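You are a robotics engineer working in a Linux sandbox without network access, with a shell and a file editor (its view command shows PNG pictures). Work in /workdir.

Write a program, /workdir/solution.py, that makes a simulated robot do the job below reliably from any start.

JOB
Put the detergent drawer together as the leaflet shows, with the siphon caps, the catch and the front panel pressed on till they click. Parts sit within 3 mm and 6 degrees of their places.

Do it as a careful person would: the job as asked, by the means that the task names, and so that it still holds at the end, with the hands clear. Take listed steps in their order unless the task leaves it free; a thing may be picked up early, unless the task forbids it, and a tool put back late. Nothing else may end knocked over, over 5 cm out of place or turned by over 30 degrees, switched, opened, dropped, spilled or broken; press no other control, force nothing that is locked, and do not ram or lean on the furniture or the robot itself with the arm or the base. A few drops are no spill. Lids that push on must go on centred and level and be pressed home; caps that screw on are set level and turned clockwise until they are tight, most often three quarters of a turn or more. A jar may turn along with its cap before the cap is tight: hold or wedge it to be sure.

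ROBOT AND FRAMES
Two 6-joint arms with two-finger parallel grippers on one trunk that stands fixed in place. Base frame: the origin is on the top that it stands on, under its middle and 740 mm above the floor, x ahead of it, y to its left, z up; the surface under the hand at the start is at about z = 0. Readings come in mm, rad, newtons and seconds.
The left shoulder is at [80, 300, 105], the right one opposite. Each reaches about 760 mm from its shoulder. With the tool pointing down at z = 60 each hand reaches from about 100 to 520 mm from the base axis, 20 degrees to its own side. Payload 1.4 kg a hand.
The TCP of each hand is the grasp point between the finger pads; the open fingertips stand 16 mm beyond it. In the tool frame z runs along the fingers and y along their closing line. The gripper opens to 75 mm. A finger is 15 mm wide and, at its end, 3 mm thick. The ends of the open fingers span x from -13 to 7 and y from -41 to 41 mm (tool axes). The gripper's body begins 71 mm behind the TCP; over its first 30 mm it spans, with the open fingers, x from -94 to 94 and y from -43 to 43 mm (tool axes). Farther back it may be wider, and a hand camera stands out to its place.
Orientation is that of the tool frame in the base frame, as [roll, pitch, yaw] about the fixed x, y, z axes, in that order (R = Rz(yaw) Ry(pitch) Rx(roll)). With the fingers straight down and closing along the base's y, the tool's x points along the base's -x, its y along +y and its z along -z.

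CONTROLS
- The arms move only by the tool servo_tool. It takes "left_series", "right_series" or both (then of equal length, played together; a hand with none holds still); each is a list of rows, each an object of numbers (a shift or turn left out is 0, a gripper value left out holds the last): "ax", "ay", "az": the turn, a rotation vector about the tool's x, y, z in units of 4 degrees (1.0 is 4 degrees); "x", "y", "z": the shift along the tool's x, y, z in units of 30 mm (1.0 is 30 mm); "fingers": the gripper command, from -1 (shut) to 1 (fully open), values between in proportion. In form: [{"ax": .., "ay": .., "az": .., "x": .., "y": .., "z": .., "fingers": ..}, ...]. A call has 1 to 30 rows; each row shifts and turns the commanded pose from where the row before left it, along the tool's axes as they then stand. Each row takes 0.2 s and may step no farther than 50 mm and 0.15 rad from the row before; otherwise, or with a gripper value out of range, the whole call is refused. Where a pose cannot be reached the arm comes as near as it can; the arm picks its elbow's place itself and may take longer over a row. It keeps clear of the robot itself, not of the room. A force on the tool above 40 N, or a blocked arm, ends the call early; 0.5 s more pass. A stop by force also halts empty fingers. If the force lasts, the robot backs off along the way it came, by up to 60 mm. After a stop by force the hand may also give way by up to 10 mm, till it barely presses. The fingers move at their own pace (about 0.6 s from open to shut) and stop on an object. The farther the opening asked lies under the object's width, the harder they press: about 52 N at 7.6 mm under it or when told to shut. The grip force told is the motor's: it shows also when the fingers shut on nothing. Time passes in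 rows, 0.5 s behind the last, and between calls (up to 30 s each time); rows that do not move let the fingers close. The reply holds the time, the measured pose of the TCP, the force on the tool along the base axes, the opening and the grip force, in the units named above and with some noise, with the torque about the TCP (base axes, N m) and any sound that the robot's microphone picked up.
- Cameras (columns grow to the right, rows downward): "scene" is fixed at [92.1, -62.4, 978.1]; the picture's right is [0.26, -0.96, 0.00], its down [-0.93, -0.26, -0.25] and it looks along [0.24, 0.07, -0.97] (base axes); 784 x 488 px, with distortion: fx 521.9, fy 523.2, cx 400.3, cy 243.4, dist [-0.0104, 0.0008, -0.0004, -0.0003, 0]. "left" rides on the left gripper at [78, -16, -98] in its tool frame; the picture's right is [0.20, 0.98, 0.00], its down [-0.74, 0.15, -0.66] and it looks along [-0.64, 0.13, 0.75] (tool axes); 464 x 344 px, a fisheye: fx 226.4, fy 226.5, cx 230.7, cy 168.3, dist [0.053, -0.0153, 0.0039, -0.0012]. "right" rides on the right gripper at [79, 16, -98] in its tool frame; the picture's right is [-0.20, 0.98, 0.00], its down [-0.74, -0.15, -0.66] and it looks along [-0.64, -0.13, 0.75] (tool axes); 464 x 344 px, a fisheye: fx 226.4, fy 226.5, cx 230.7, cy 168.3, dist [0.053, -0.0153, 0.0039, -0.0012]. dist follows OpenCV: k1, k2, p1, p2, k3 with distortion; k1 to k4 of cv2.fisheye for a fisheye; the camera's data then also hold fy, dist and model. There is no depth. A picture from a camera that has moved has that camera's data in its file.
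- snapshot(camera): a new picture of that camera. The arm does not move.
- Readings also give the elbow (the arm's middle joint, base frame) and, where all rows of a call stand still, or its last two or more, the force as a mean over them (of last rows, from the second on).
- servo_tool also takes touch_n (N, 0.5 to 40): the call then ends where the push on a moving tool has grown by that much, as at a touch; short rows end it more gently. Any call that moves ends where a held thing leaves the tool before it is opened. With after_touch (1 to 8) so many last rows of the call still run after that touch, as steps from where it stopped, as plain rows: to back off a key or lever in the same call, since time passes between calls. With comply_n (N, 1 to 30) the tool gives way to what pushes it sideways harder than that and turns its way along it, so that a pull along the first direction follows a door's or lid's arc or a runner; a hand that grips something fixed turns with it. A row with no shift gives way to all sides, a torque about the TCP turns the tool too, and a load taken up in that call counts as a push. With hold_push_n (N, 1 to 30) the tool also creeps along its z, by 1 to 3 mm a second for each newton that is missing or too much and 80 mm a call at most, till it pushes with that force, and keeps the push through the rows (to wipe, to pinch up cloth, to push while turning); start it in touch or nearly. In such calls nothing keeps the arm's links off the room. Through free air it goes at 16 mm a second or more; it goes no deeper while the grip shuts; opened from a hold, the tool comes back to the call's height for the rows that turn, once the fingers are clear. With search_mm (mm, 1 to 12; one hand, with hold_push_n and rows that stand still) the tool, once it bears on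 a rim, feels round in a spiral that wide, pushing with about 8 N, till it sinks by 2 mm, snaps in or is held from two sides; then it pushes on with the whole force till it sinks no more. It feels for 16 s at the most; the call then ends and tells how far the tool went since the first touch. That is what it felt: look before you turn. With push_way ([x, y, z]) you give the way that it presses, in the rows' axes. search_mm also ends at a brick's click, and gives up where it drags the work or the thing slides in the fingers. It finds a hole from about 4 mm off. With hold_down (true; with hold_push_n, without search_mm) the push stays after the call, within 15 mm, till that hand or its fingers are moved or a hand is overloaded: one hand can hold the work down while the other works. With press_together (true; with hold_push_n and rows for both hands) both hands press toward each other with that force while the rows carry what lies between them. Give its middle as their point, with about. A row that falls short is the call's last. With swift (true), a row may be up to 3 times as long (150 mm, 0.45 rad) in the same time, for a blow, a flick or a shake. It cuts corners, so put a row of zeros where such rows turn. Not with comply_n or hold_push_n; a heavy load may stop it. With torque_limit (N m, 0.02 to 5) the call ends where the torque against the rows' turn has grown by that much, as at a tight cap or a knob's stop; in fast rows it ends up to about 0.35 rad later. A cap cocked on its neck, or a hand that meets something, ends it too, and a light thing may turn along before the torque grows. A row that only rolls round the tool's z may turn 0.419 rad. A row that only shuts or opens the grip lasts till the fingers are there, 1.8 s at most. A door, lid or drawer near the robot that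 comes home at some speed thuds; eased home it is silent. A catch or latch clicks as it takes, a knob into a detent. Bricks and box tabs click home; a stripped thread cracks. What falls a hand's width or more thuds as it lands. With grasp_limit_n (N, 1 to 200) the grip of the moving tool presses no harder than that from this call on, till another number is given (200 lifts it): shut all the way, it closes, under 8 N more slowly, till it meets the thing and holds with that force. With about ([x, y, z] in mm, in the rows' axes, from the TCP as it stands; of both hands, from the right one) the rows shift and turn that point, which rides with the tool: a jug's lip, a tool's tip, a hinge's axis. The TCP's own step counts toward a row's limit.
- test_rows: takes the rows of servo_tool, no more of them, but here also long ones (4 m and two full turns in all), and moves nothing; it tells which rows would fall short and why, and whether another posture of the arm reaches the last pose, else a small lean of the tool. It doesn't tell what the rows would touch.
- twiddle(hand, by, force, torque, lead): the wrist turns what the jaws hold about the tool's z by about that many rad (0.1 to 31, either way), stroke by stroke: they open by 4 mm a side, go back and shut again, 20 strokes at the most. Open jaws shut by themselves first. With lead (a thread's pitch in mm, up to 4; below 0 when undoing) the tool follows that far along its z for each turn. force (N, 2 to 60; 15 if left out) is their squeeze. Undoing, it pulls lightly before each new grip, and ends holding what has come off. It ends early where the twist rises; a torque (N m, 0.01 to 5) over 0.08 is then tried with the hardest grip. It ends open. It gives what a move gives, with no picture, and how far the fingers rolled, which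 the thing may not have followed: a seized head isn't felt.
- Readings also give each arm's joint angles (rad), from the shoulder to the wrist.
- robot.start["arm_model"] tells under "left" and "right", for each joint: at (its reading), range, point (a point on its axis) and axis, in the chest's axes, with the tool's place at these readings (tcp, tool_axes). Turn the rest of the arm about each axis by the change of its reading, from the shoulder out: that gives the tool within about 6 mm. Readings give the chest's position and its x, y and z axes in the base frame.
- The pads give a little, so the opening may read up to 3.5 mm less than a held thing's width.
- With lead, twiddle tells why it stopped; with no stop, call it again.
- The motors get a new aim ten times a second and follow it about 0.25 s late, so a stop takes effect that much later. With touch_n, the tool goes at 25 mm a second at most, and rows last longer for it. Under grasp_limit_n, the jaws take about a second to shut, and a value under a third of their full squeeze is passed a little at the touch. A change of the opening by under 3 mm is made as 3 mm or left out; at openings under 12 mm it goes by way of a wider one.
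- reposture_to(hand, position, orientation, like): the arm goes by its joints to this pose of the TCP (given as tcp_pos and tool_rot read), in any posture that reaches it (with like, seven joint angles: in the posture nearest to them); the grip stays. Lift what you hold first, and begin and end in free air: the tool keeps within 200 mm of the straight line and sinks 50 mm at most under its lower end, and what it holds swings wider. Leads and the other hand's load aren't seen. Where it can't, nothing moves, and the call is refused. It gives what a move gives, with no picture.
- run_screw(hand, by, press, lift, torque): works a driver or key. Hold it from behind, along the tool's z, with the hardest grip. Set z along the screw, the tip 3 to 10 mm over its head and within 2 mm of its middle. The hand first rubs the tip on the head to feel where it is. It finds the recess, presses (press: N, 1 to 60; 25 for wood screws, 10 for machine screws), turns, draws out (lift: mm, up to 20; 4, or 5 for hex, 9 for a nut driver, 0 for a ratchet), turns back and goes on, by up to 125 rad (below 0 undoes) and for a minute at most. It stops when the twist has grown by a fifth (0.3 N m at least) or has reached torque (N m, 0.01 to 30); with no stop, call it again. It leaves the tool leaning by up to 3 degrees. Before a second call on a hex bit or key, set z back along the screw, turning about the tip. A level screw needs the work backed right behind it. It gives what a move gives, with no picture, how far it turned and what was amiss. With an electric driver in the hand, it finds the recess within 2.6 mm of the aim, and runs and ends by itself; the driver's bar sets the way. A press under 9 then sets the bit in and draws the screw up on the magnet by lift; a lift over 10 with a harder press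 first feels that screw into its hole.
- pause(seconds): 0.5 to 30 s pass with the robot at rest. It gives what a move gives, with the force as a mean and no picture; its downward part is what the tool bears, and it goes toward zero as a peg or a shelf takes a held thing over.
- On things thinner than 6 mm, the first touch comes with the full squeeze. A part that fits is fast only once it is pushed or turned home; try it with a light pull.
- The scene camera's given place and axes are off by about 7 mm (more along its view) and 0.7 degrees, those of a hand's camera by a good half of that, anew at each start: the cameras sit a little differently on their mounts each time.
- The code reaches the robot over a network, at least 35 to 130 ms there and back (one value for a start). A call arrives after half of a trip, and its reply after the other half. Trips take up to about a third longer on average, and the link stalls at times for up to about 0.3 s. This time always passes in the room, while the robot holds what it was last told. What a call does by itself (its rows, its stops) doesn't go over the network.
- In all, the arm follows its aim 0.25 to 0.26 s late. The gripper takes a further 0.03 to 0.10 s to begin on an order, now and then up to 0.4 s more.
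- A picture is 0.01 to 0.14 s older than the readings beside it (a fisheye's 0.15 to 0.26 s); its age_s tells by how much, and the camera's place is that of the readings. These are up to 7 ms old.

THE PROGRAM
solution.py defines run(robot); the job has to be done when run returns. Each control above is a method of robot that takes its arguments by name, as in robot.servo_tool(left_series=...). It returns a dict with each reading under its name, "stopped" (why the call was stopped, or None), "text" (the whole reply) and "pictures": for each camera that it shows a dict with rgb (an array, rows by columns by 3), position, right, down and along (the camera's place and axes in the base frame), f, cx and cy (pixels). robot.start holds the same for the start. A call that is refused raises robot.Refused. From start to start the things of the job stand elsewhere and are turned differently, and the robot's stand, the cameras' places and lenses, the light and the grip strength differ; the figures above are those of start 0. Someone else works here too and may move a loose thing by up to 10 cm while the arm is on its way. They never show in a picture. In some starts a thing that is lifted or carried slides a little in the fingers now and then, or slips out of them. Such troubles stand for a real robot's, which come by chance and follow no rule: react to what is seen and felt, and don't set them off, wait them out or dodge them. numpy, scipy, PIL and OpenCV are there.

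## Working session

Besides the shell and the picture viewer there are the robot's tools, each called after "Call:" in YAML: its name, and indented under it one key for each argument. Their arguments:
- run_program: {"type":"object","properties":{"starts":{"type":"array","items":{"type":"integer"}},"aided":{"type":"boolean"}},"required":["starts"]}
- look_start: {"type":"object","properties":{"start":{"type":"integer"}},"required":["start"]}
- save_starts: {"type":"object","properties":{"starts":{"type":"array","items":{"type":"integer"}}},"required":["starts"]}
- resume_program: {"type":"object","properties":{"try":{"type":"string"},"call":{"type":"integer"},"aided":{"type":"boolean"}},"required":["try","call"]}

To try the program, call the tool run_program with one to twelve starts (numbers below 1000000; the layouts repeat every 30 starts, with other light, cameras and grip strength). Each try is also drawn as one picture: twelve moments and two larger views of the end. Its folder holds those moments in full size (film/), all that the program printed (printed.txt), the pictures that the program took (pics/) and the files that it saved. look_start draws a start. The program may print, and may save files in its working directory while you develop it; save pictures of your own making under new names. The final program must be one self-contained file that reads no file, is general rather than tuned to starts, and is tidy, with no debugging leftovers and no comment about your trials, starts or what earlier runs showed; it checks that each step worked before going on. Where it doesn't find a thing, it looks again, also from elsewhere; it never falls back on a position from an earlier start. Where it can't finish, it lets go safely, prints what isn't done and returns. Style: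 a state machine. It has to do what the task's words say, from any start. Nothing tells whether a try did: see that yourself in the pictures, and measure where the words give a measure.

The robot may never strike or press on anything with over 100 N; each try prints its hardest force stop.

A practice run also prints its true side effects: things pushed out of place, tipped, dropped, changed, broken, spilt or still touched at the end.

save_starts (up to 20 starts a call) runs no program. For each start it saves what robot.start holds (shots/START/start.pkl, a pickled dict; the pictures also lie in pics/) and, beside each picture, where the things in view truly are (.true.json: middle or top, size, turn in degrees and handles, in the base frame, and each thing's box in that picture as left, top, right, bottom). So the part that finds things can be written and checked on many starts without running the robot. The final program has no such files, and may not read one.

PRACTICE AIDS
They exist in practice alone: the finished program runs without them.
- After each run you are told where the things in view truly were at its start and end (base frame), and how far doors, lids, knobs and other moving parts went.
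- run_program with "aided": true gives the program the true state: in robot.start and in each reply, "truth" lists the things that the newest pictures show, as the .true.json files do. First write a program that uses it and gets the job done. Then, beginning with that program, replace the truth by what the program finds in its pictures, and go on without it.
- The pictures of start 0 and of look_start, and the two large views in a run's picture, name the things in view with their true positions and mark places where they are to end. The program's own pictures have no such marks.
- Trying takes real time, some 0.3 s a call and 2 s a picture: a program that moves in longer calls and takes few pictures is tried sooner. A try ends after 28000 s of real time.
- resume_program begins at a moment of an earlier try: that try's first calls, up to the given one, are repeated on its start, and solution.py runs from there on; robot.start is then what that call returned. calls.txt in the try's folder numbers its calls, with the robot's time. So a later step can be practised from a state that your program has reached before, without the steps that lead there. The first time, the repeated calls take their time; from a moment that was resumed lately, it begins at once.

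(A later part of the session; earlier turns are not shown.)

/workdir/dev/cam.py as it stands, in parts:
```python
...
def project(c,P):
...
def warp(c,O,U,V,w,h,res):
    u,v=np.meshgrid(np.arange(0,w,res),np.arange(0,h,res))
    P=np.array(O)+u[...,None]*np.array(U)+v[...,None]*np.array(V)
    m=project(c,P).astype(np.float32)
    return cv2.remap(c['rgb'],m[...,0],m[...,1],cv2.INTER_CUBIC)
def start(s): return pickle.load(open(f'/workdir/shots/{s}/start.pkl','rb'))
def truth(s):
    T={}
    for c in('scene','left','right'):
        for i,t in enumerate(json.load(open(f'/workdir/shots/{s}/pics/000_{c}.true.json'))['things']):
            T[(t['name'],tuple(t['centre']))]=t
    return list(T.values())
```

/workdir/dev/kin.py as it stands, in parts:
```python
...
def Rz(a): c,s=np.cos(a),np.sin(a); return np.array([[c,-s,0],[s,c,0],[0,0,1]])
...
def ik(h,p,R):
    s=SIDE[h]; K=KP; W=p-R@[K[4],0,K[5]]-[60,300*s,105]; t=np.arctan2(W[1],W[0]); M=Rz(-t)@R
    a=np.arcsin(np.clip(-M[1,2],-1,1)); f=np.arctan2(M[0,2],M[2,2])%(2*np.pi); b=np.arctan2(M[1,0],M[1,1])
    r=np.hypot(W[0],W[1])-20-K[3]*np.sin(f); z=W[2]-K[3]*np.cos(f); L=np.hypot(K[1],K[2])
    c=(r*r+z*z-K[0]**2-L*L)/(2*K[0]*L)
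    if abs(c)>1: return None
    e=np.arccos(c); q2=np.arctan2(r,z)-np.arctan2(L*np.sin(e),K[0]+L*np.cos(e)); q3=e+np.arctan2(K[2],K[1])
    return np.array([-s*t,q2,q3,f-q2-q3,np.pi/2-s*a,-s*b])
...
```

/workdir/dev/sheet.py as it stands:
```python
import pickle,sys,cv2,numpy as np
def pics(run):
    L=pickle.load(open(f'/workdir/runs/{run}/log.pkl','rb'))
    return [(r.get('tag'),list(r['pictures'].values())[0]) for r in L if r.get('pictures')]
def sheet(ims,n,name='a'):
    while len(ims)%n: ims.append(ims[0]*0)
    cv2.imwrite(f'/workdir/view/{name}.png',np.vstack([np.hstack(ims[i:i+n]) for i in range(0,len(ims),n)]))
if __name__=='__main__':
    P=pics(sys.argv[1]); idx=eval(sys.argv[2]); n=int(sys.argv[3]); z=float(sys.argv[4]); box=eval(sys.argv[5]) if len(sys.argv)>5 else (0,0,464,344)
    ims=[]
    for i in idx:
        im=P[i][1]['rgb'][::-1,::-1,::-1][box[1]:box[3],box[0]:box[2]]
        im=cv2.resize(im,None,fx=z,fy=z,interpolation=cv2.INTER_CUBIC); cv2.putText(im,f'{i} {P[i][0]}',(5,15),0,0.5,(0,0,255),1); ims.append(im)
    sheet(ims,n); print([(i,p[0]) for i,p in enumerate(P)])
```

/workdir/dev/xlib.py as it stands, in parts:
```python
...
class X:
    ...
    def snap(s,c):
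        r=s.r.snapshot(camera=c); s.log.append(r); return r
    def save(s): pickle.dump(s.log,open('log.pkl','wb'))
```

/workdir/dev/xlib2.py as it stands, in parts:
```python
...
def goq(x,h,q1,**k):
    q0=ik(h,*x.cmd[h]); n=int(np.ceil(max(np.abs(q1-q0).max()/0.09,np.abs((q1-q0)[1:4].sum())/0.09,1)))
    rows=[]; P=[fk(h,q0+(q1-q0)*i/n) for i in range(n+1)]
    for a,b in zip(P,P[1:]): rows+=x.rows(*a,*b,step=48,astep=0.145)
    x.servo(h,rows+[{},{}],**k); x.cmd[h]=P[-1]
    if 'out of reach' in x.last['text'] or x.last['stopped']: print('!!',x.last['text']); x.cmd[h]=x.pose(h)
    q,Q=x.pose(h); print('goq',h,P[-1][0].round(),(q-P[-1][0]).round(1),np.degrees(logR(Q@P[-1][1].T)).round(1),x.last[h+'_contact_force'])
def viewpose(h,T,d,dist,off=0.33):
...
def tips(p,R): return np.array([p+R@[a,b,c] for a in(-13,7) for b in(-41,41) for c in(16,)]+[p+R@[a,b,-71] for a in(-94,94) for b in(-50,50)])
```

View /workdir/view/b.png

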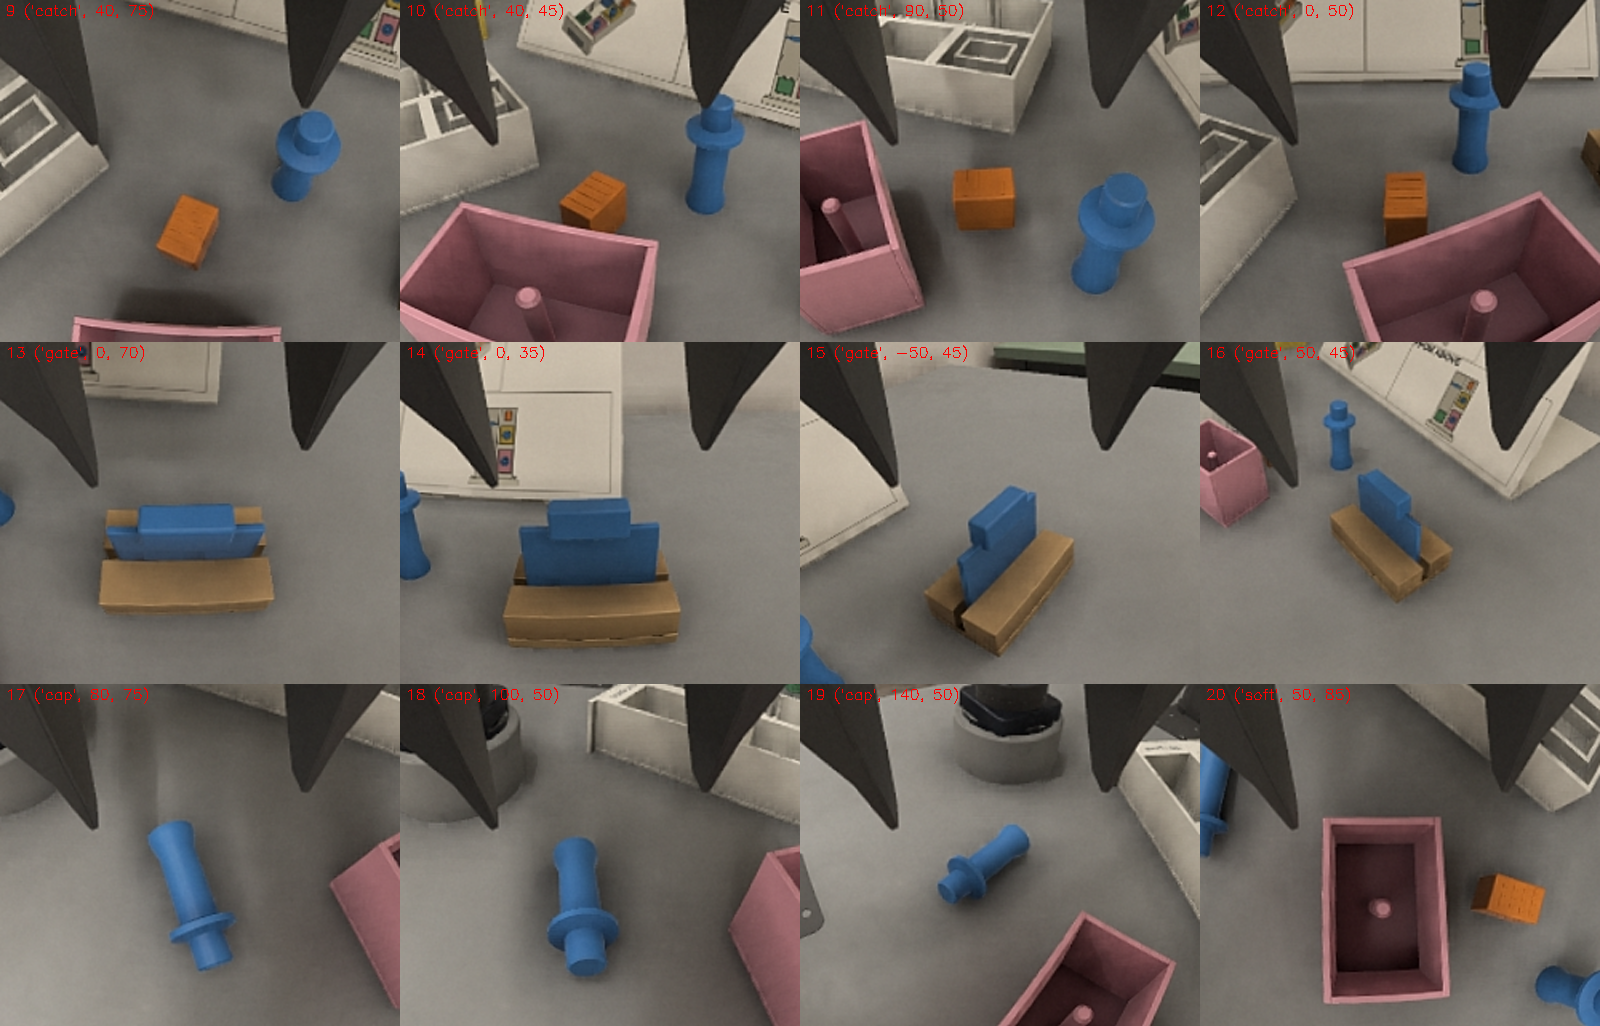

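View /workdir/view/c.png

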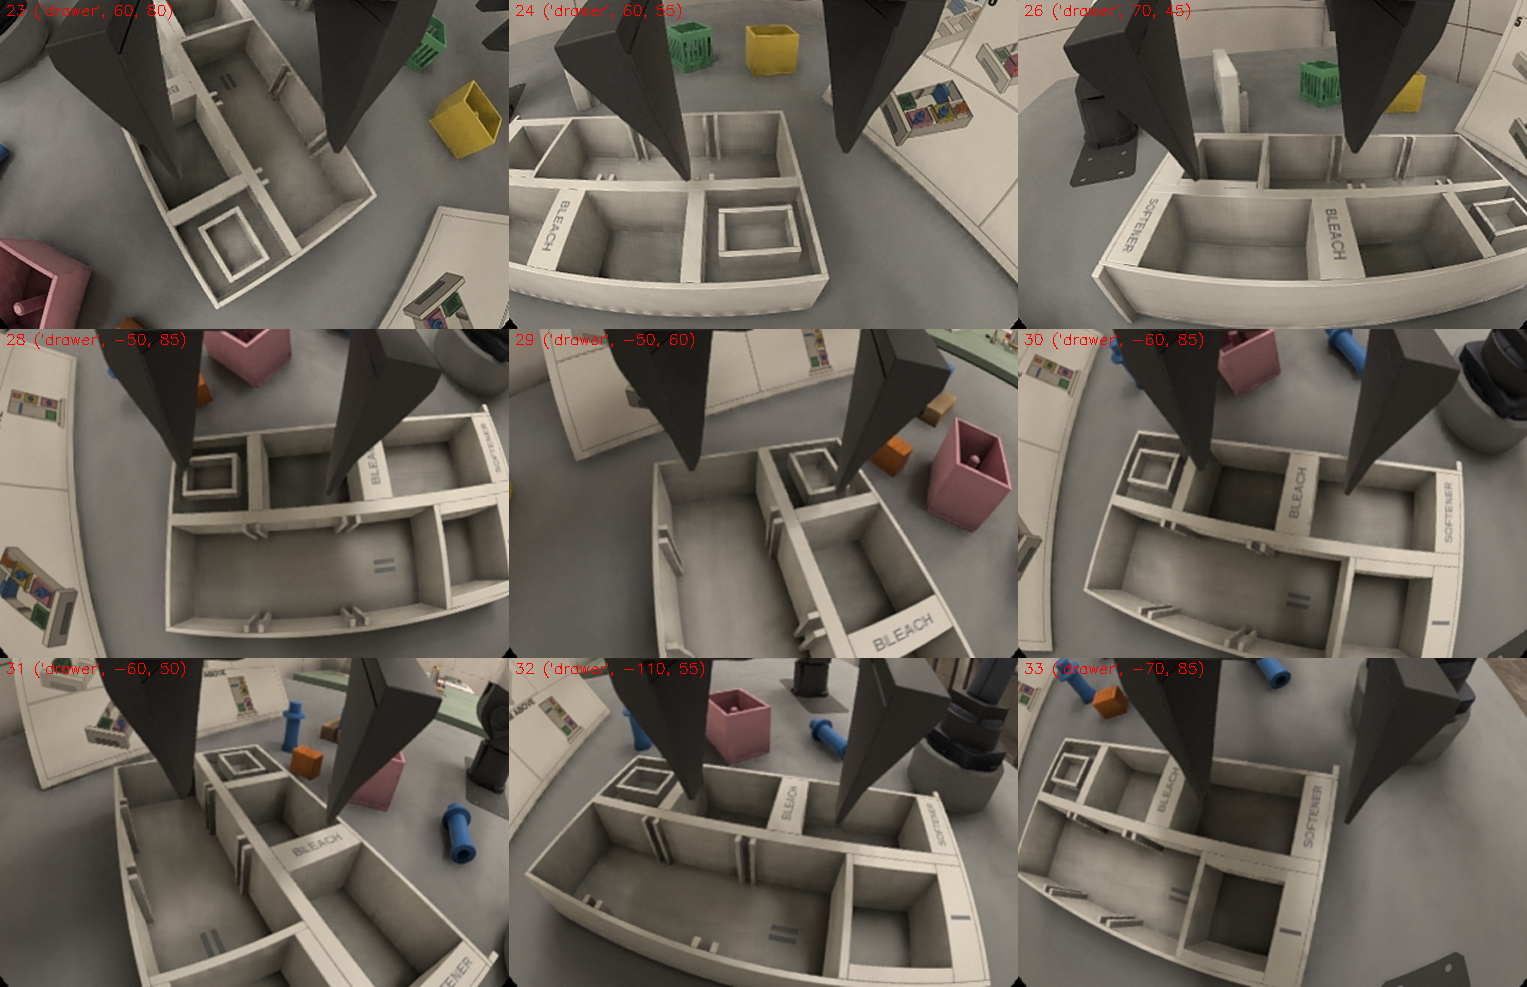

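View /workdir/view/a.png

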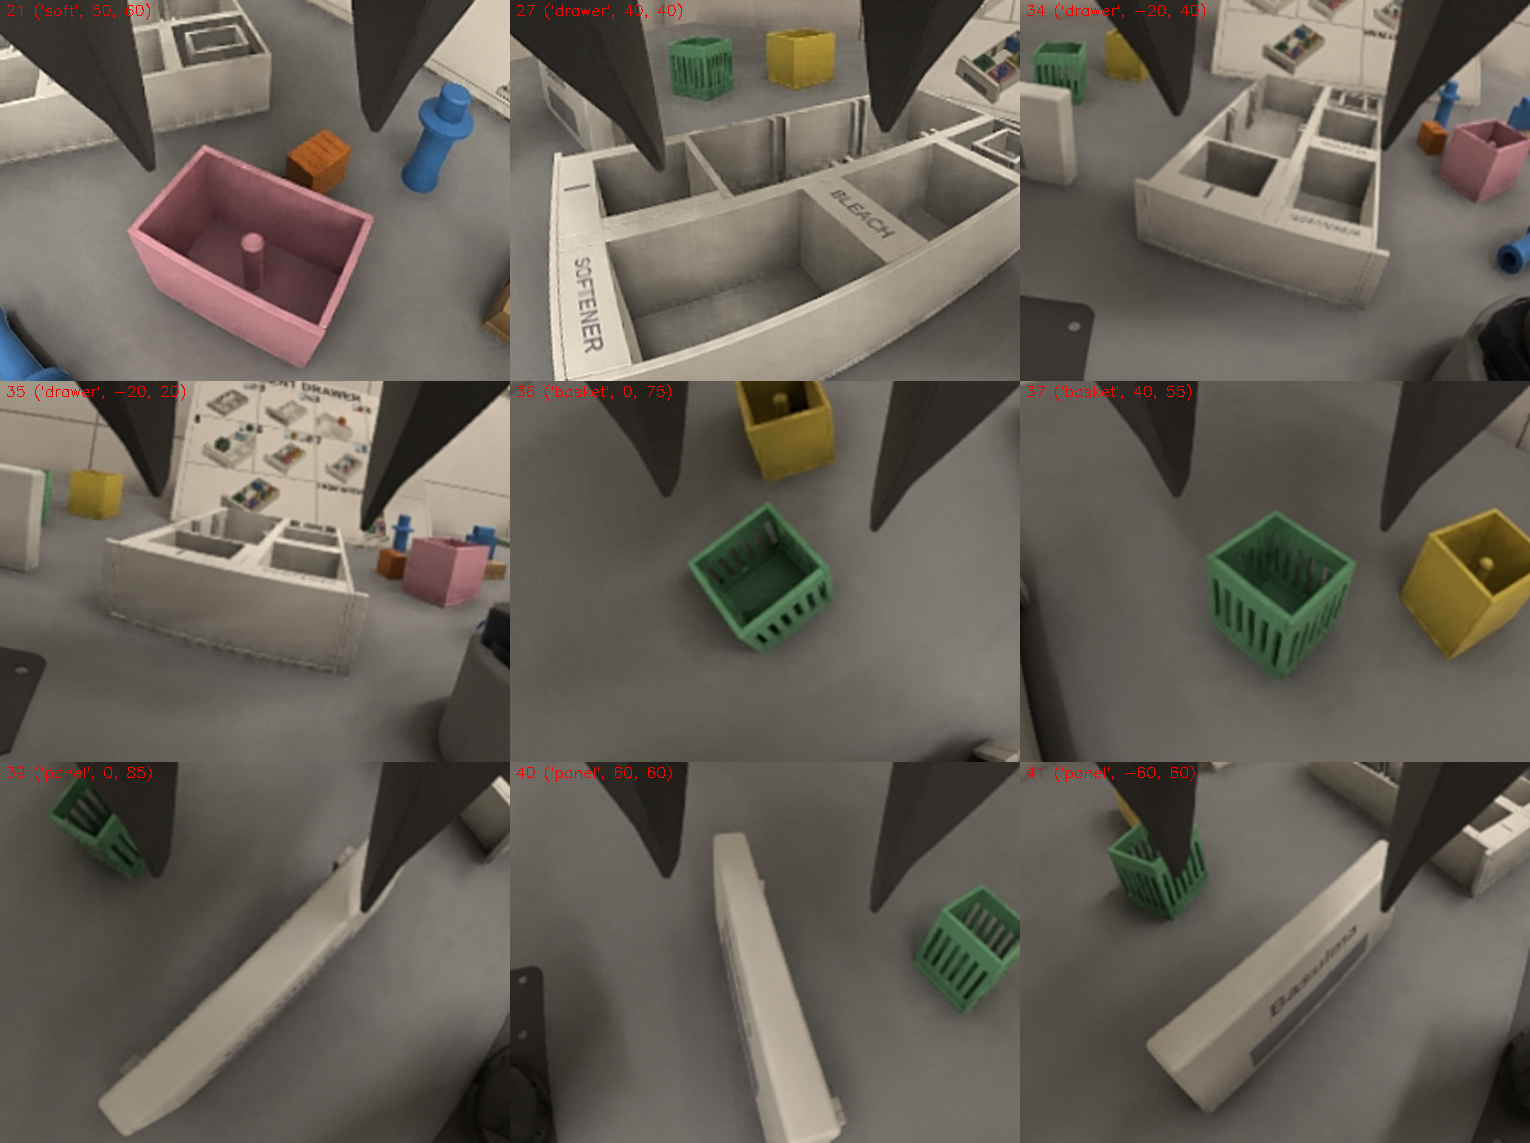

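```bash
cd /workdir; cat > dev/x3.py <<'E'
def run(robot):
    x=X(robot); T={t['name']:t for i,t in enumerate(robot.start['truth'])}
    home=np.array([0,-0.2,1.3,1.2,1.57,0])
    def tour(h,name,P,dirs,zmin=85):
        for az,el in dirs:
            d=np.array([np.cos(np.radians(az))*np.cos(np.radians(el)),np.sin(np.radians(az))*np.cos(np.radians(el)),-np.sin(np.radians(el))])
            for dist in range(60,330,5):
                b=viewpose(h,P,d,dist,0.3)
                if b and tips(b[1],b[2])[:,2].min()>zmin: break
            else: print('none',name,az,el); continue
            q=ik(h,b[1],b[2]); goq(x,h,q); r=x.snap(h); r['tag']=(name,az,el)
    t=T['drawer front panel']; c=np.array(t['centre']); a=t['yaw']; u=Rz(np.radians(a))[:,0]
    h='left'
    for s in (0,-70,70):
        tour(h,f'panel{s}',c+u*s+[0,0,8],[(a+e,el) for e,el in((90,85),(90,55),(90,25),(90,12),(-90,55),(-90,25),(-90,12),(0,40),(180,40),(0,15),(180,15)) if np.cos(np.radians(a+e+20))>-0.35],48)
    goq(x,h,home)
    t=T['release catch']; c=np.array(t['centre']); a=t['yaw']
    tour('right','catch',c,[(30,80),(0,50),(60,50),(100,50),(-30,50),(30,25),(75,25)],60)
    x.save()
E
cat dev/xlib.py dev/kin.py dev/xlib2.py dev/x3.py > solution.py
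```

```text
(no output)
```

Call:
run_program:
  starts: [25]
  aided: true

```text
start 25: the program ran to its end; ended at 102 s after 48 calls; force stops 0; side effects: none; picture: runs/006_start25/film.png
truly, at the start (base frame, mm): detergent drawer middle [352.0, -15.0, 23.0], turned -90.0 degrees; softener cup middle [182.0, -195.0, 28.0], turned -122.0 degrees; bleach cup middle [401.0, 247.0, 28.0], turned 40.0 degrees; tablet basket middle [490.0, 123.0, 28.0], turned -66.0 degrees; liquid gate middle [398.0, -310.0, 37.0], turned -90.0 degrees; siphon cap middle [290.0, -192.0, 34.0], turned -69.0 degrees; siphon cap middle [534.0, -119.0, 34.0], turned -86.0 degrees; release catch middle [423.0, -145.0, 10.0], turned -116.0 degrees; drawer front panel middle [230.0, 155.0, 15.0], turned -31.0 degrees; detergent drawer leaflet middle [686.0, -7.0, 133.0], turned -90.0 degrees
truly, at the end (base frame, mm): detergent drawer middle [352.0, -15.0, 23.0], turned -90.0 degrees; softener cup middle [182.0, -195.0, 28.0], turned -122.0 degrees; bleach cup middle [401.0, 247.0, 28.0], turned 40.0 degrees; tablet basket middle [490.0, 123.0, 28.0], turned -66.0 degrees; liquid gate middle [402.0, -310.0, 37.0], turned -90.0 degrees; siphon cap middle [290.0, -192.0, 34.0], turned -69.0 degrees; siphon cap middle [534.0, -119.0, 34.0], turned -86.0 degrees; release catch middle [423.0, -145.0, 10.0], turned -116.0 degrees; drawer front panel middle [230.0, 155.0, 15.0], turned -31.0 degrees; detergent drawer leaflet middle [686.0, -7.0, 133.0], turned -90.0 degrees
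t angles: [0.009, 0.442, 0.0, 1.288, 1.426, 1.557, 0.016]
right_elbow: [192.9, -298.9, 344.0]
left joints allow a turn about the tool's z of: [0.0, -0.873]
chest position: [-0.1, 0.3, 105.1]
chest axes: [[1.0, 0.0, 0.0], [0.0, 1.0, 0.0], [0.0, 0.0, 1.0]]
goq left [169. 199.  69.] [-24.1  35.9  21.1] [19.4 18.9 -3. ] [0.9, 1.7, -3.0]
none panel-70 -31.0 15
goq left [315. 134.  74.] [-1.8 -4.5  7.8] [-1.1 -1.5 -2.2] [-6.6, 1.1, -1.5]
goq left [295. 126.  69.] [-0.8 -6.8  6.9] [-1.5  0.7 -1.3] [3.7, -2.5, 1.0]
goq left [277.  97.  71.] [-3.4 -4.9  7.6] [-2.2  0.5 -1.1] [-1.9, 4.4, -1.8]
none panel70 59.0 12
goq left [310. 145. 126.] [-5.9 -1.8 -0.4] [ 0.7  1.3 -0.5] [-0.6, -1.0, -1.7]
goq left [303. 130.  67.] [-0.1 -5.1 13.6] [-0.1 -1.3 -0.9] [0.8, -1.2, 3.5]
none panel70 -121.0 12
goq left [289. 127.  69.] [-0.8 -6.   8. ] [-0.8  0.4 -1.5] [5.3, -1.6, 0.9]
!! time_s: 63.3
left_tcp_pos: [224.5, 156.8, 94.5]
left_tool_rot: [3.1, 0.82, 2.447]
left_contact_force: [2.8, 0.5, 2.2]
left_moment: [0.08, 0.03, -0.1]
left_gripper_width: 75.0
left_finger_force: 0.0
left_joint angles: [0.787, -0.852, 0.0, 2.615, 0.564, 1.679, 0.063]
left_elbow: [-65.9, 427.0, 279.2]
left hand out of reach, approached as far as the arm can: row 9 (row 9: the arm would meet the robot's body; short by 5.0 mm and 0.035 rad)
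right_tcp_pos: [397.0, -294.3, 125.0]
right_tool_rot: [3.129, -0.014, 3.135]
right_contact_force: [0.3, -0.6, 0.3]
right_moment: [0.02, 0.0, -0.01]
right_gripper_width: 75.0
right_finger_force: 0.1
right_joint angles: [0.009, 0.442, 0.0, 1.288, 1.426, 1.557, 0.016]
right_elbow: [192.9, -298.9, 344.0]
left joints allow a turn about the tool's z of: [0.0, -2.094]
chest position: [-0.1, 0.3, 105.1]
chest axes: [[1.0, 0.0, 0.0], [0.0, 1.0, 0.0], [0.0, 0.0, 1.0]]
goq left [218. 167.  80.] [ 6.5 -9.8 14.3] [ 1.6  4.1 -1.3] [2.8, 0.5, 2.2]
goq left [368. 300. 335.] [-4.1  3.1 -2.6] [-0.5 -1.5  0.9] [-2.3, -1.7, -6.3]
goq right [ 408. -118.   84.] [-0.3  1.   8.2] [ 1.7 -0.7 -0.8] [-0.3, -0.2, 3.2]
goq right [ 409. -146.   80.] [ 0.8 -0.2 -5.2] [-1.3  0.7  0.7] [6.2, 3.4, 1.5]
goq right [ 416. -158.   80.] [ 4.8  2.2 -4.8] [-0.5 -0.3 -0.8] [8.1, 3.6, 1.1]
goq right [ 423. -271.  118.] [ 1.7 -0.6  4.2] [-1.9 -2.5  1. ] [-0.4, 0.2, 2.7]
goq right [ 411. -138.   80.] [ -8.1  -1.7 -13.9] [-0.3  3.2 -0.8] [-0.2, -0.4, -3.6]
goq right [ 364. -182.   80.] [ 0.1  0.4 -0.9] [-0.4  0.6 -1. ] [3.7, 3.6, 2.6]
goq right [ 411. -209.   78.] [-4.  -0.7 -1.7] [-0.8 -0.  -0.7] [-7.3, 1.6, -1.6]
```

```bash
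cd /workdir; python3 dev/sheet.py 006_start25 "range(0,16)" 4 1 "(32,110,432,344)"; cp view/a.png view/b.png; python3 dev/sheet.py 006_start25 "range(17,23)" 3 4 "(172,170,292,280)" >/dev/null
```

```text
[(0, ('panel0', 59.0, 85)), (1, ('panel0', 59.0, 55)), (2, ('panel0', -121.0, 55)), (3, ('panel0', -31.0, 40)), (4, ('panel-70', 59.0, 85)), (5, ('panel-70', 59.0, 55)), (6, ('panel-70', -121.0, 55)), (7, ('panel-70', -31.0, 40)), (8, ('panel70', 59.0, 85)), (9, ('panel70', 59.0, 55)), (10, ('panel70', 59.0, 25)), (11, ('panel70', -121.0, 55)), (12, ('panel70', -121.0, 25)), (13, ('panel70', -31.0, 40)), (14, ('panel70', -31.0, 15)), (15, ('catch', 30, 80)), (16, ('catch', 0, 50)), (17, ('catch', 60, 50)), (18, ('catch', 100, 50)), (19, ('catch', -30, 50)), (20, ('catch', 30, 25)), (21, ('catch', 75, 25))]Traceback (most recent call last):
  File "/workdir/dev/sheet.py", line 12, in <module>
    im=P[i][1]['rgb'][::-1,::-1,::-1][box[1]:box[3],box[0]:box[2]]
       ~^^^
IndexError: list index out of range
```

View /workdir/view/b.png

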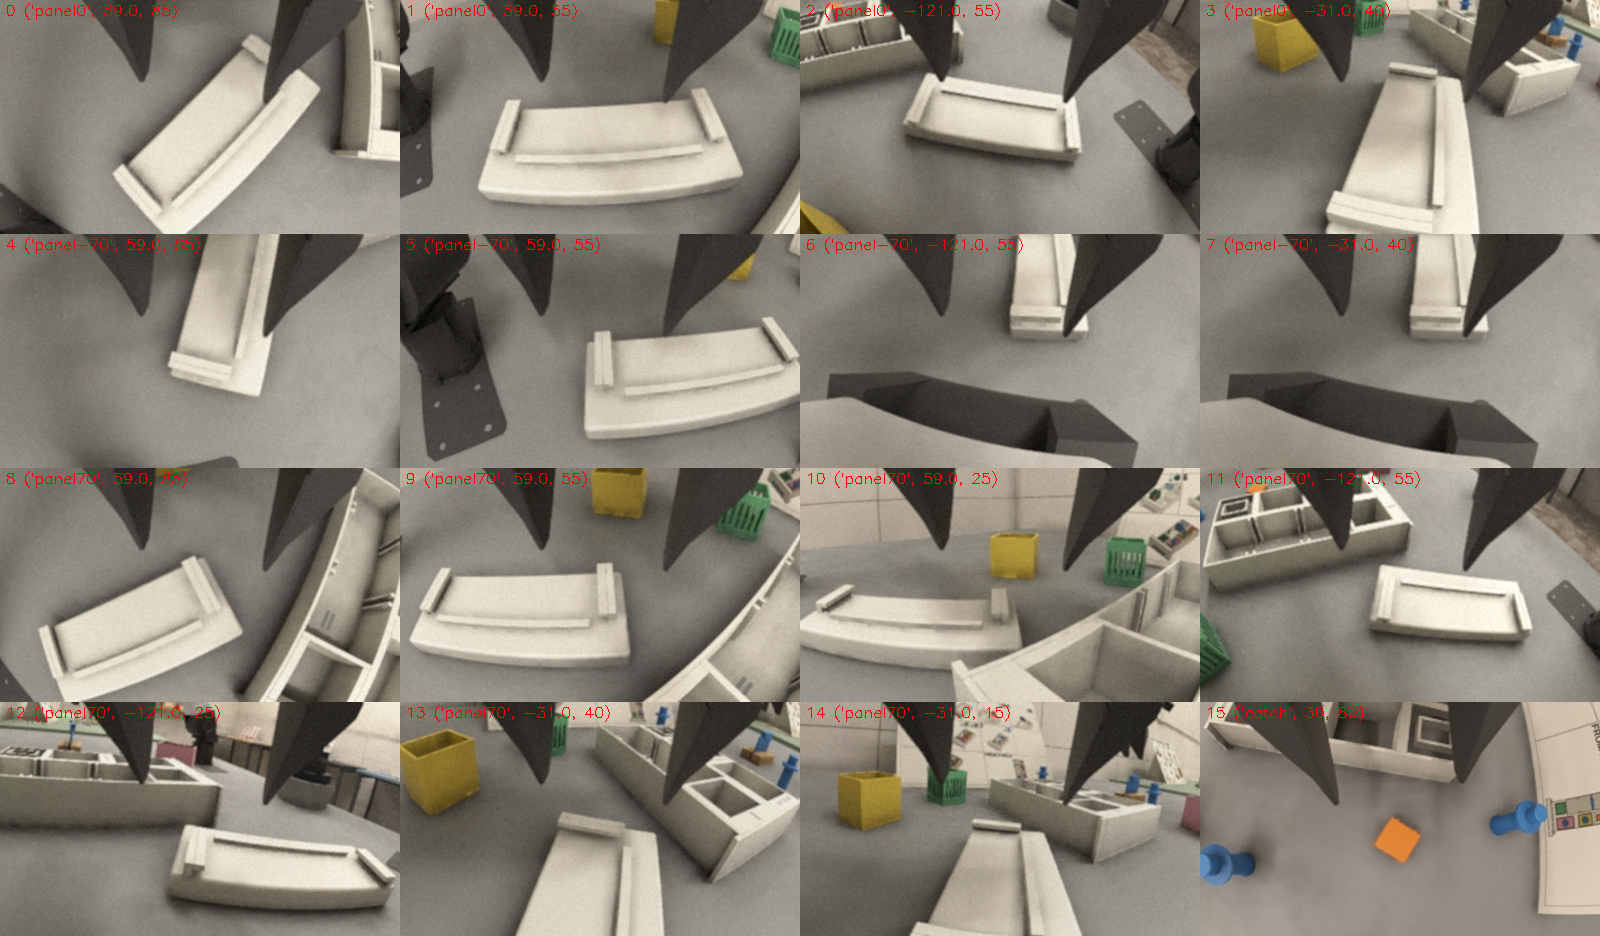

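View /workdir/view/a.png

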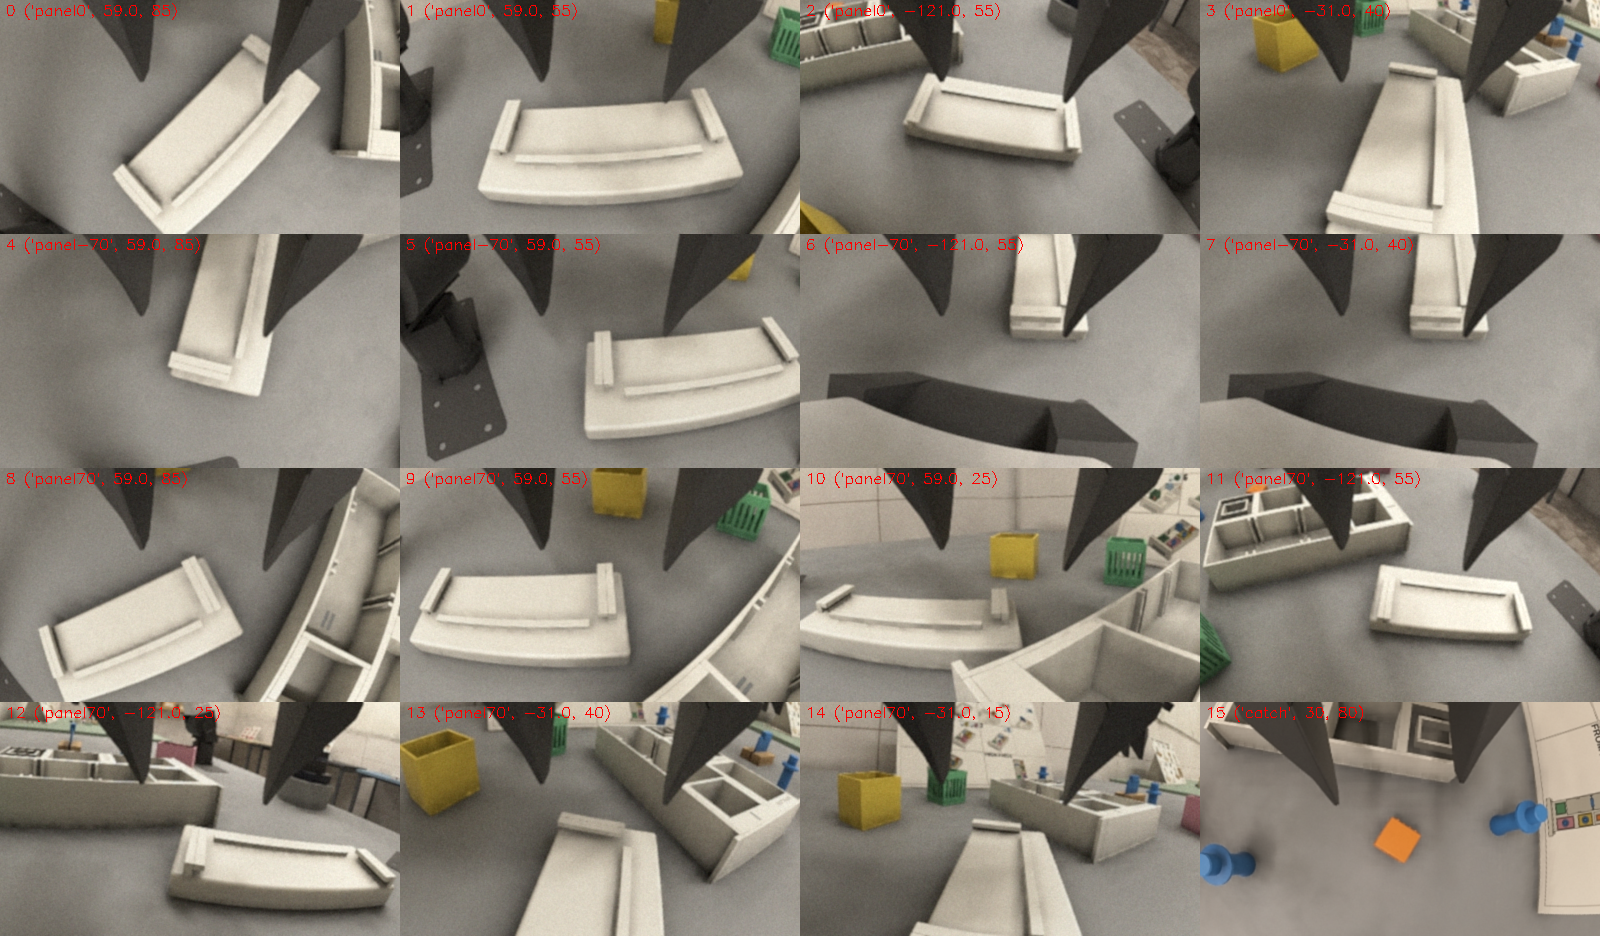

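```bash
cd /workdir; python3 - <<'E'
import sys; sys.path.insert(0,'dev')
from sheet import *
P=pics('006_start25'); ims=[]
for i,(cx,cy) in [(12,(230,258)),(12,(400,278)),(9,(240,240)),(1,(330,230)),(15,(230,248)),(16,0*[0] or (232,245)),(17,(232,245)),(18,(232,245)),(19,(232,245)),(20,(232,245)),(21,(232,245)),(3,(210,185))]:
    im=P[i][1]['rgb'][::-1,::-1,::-1][cy-40:cy+40,cx-45:cx+45]
    im=cv2.resize(im,None,fx=4.2,fy=4.2,interpolation=cv2.INTER_CUBIC); cv2.putText(im,f'{i} {P[i][0]}',(5,15),0,0.5,(0,0,255),1); ims.append(im)
sheet(ims,4)
E
```

```text
(no output)
```

View /workdir/view/a.png

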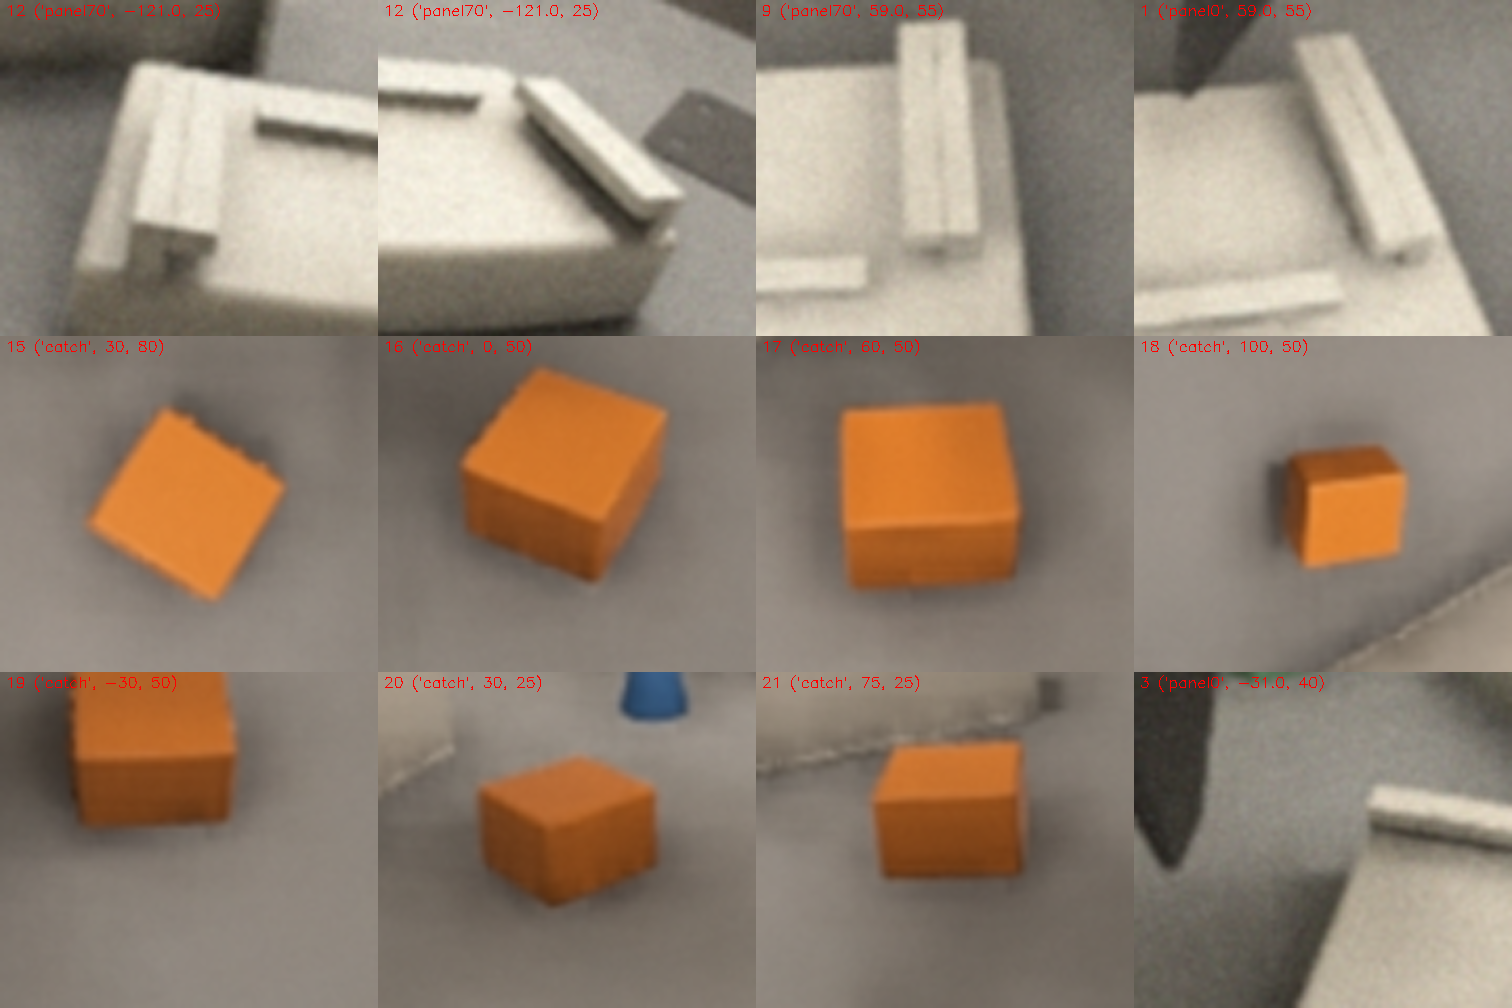

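```bash
cd /workdir; cat > dev/m1.py <<'E'
from cam import *
from sheet import pics,sheet
from scipy.optimize import least_squares
P=pics('005_start17')
def fitcam(c,uv,X):
    R=Rot.from_euler('z',-115,degrees=True).as_matrix(); W=np.array(X)@R.T+[227,69,0]
    def mk(v):
        d=dict(c); Q=Rot.from_rotvec(v[:3]).as_matrix()
        for k in('right','down','along'): d[k]=R.T@Q@c[k]
        d['position']=R.T@(c['position']+v[3:]-[227,69,0]); return d
    r=least_squares(lambda v:(project(mk(v),X)-uv).ravel(),np.zeros(6)); print(np.degrees(r.x[:3]),r.x[3:],r.fun.round(1)); return mk(r.x)
def un(p,k,z=1.2,ox=20,oy=70):
    p=np.array(p,float)-[509*(k%3),329*(k//3)]; p=(p+.5)/z-.5+[ox,oy]; return [463-p[0],343-p[1]]
c=fitcam(P[32][1],np.array([un(p,7) for p in[(526,874),(627,756),(942,793)]]),[[-66,120,46],[66,120,46],[72,-120,46]])
c2=fitcam(P[30][1],np.array([un(p,5) for p in[(1085,589),(1135,432),(1462,463)]]),[[-66,120,46],[66,120,46],[72,-120,46]])
ims=[]
for cc in (c,c2):
    im=warp(cc,[-80,130,46],[0,-1,0],[1,0,0],260,160,1/5.5)[:,:,::-1].copy()
    for y in range(-120,121,10): cv2.line(im,(int((130-y)*5.5),0),(int((130-y)*5.5),40),(0,0,255)); cv2.putText(im,str(y),(int((130-y)*5.5)+2,12),0,0.4,(0,0,255))
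    for x in range(-70,71,10): cv2.line(im,(0,int((80+x)*5.5)),(40,int((80+x)*5.5)),(0,0,255)); cv2.putText(im,str(x),(2,int((80+x)*5.5)-2),0,0.4,(0,0,255))
    ims.append(im)
sheet(ims[:1],1)
E
cd dev; python3 m1.py
```

```text
[  5.23926558 -15.88193069  17.24267573] [-99.17955284 -15.72542439  -6.57335718] [ 0. -0.  0.  0. -0. -0.]
[-0.73213981 -7.4702672   5.66107488] [-36.29120592   3.75867356  -6.95842739] [ 0. -0.  0.  0. -0.  0.]
```

View /workdir/view/a.png

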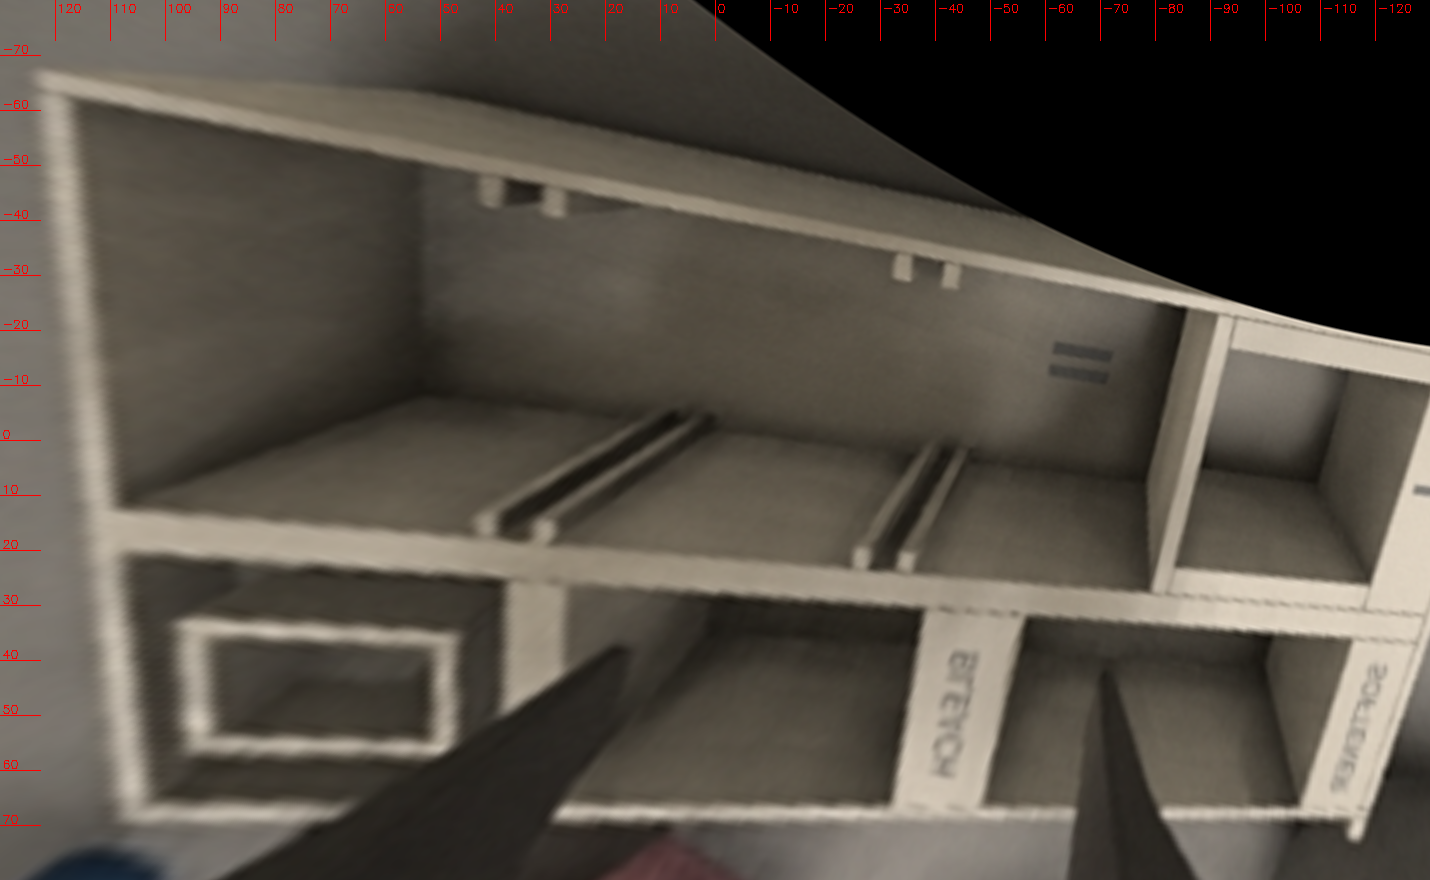

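```bash
cd /workdir/dev; cat > m1.py <<'E'
from cam import *
from sheet import pics,sheet
ims=[]
for s in (13,27):
    d=start(s); t=truth(s)[0]; R=Rot.from_euler('z',t['yaw'],degrees=True).as_matrix(); c=np.array(t['centre'])*[1,1,0]
    im=warp(d['pictures']['scene'],c+R@[-85,135,46],R[:,0],-R[:,1],170,270,1/4)[:,:,::-1].copy()
    for y in range(-130,131,10): cv2.line(im,(0,int((135-y)*4)),(30,int((135-y)*4)),(0,0,255)); cv2.putText(im,str(y),(2,int((135-y)*4)-2),0,0.4,(0,0,255))
    for x in range(-70,81,10): cv2.line(im,(int((85+x)*4),0),(int((85+x)*4),30),(0,0,255)); cv2.putText(im,str(x),(int((85+x)*4)+1,12),0,0.4,(0,0,255))
    ims.append(im)
sheet(ims,2)
E
python3 m1.py
```

```text
(no output)
```

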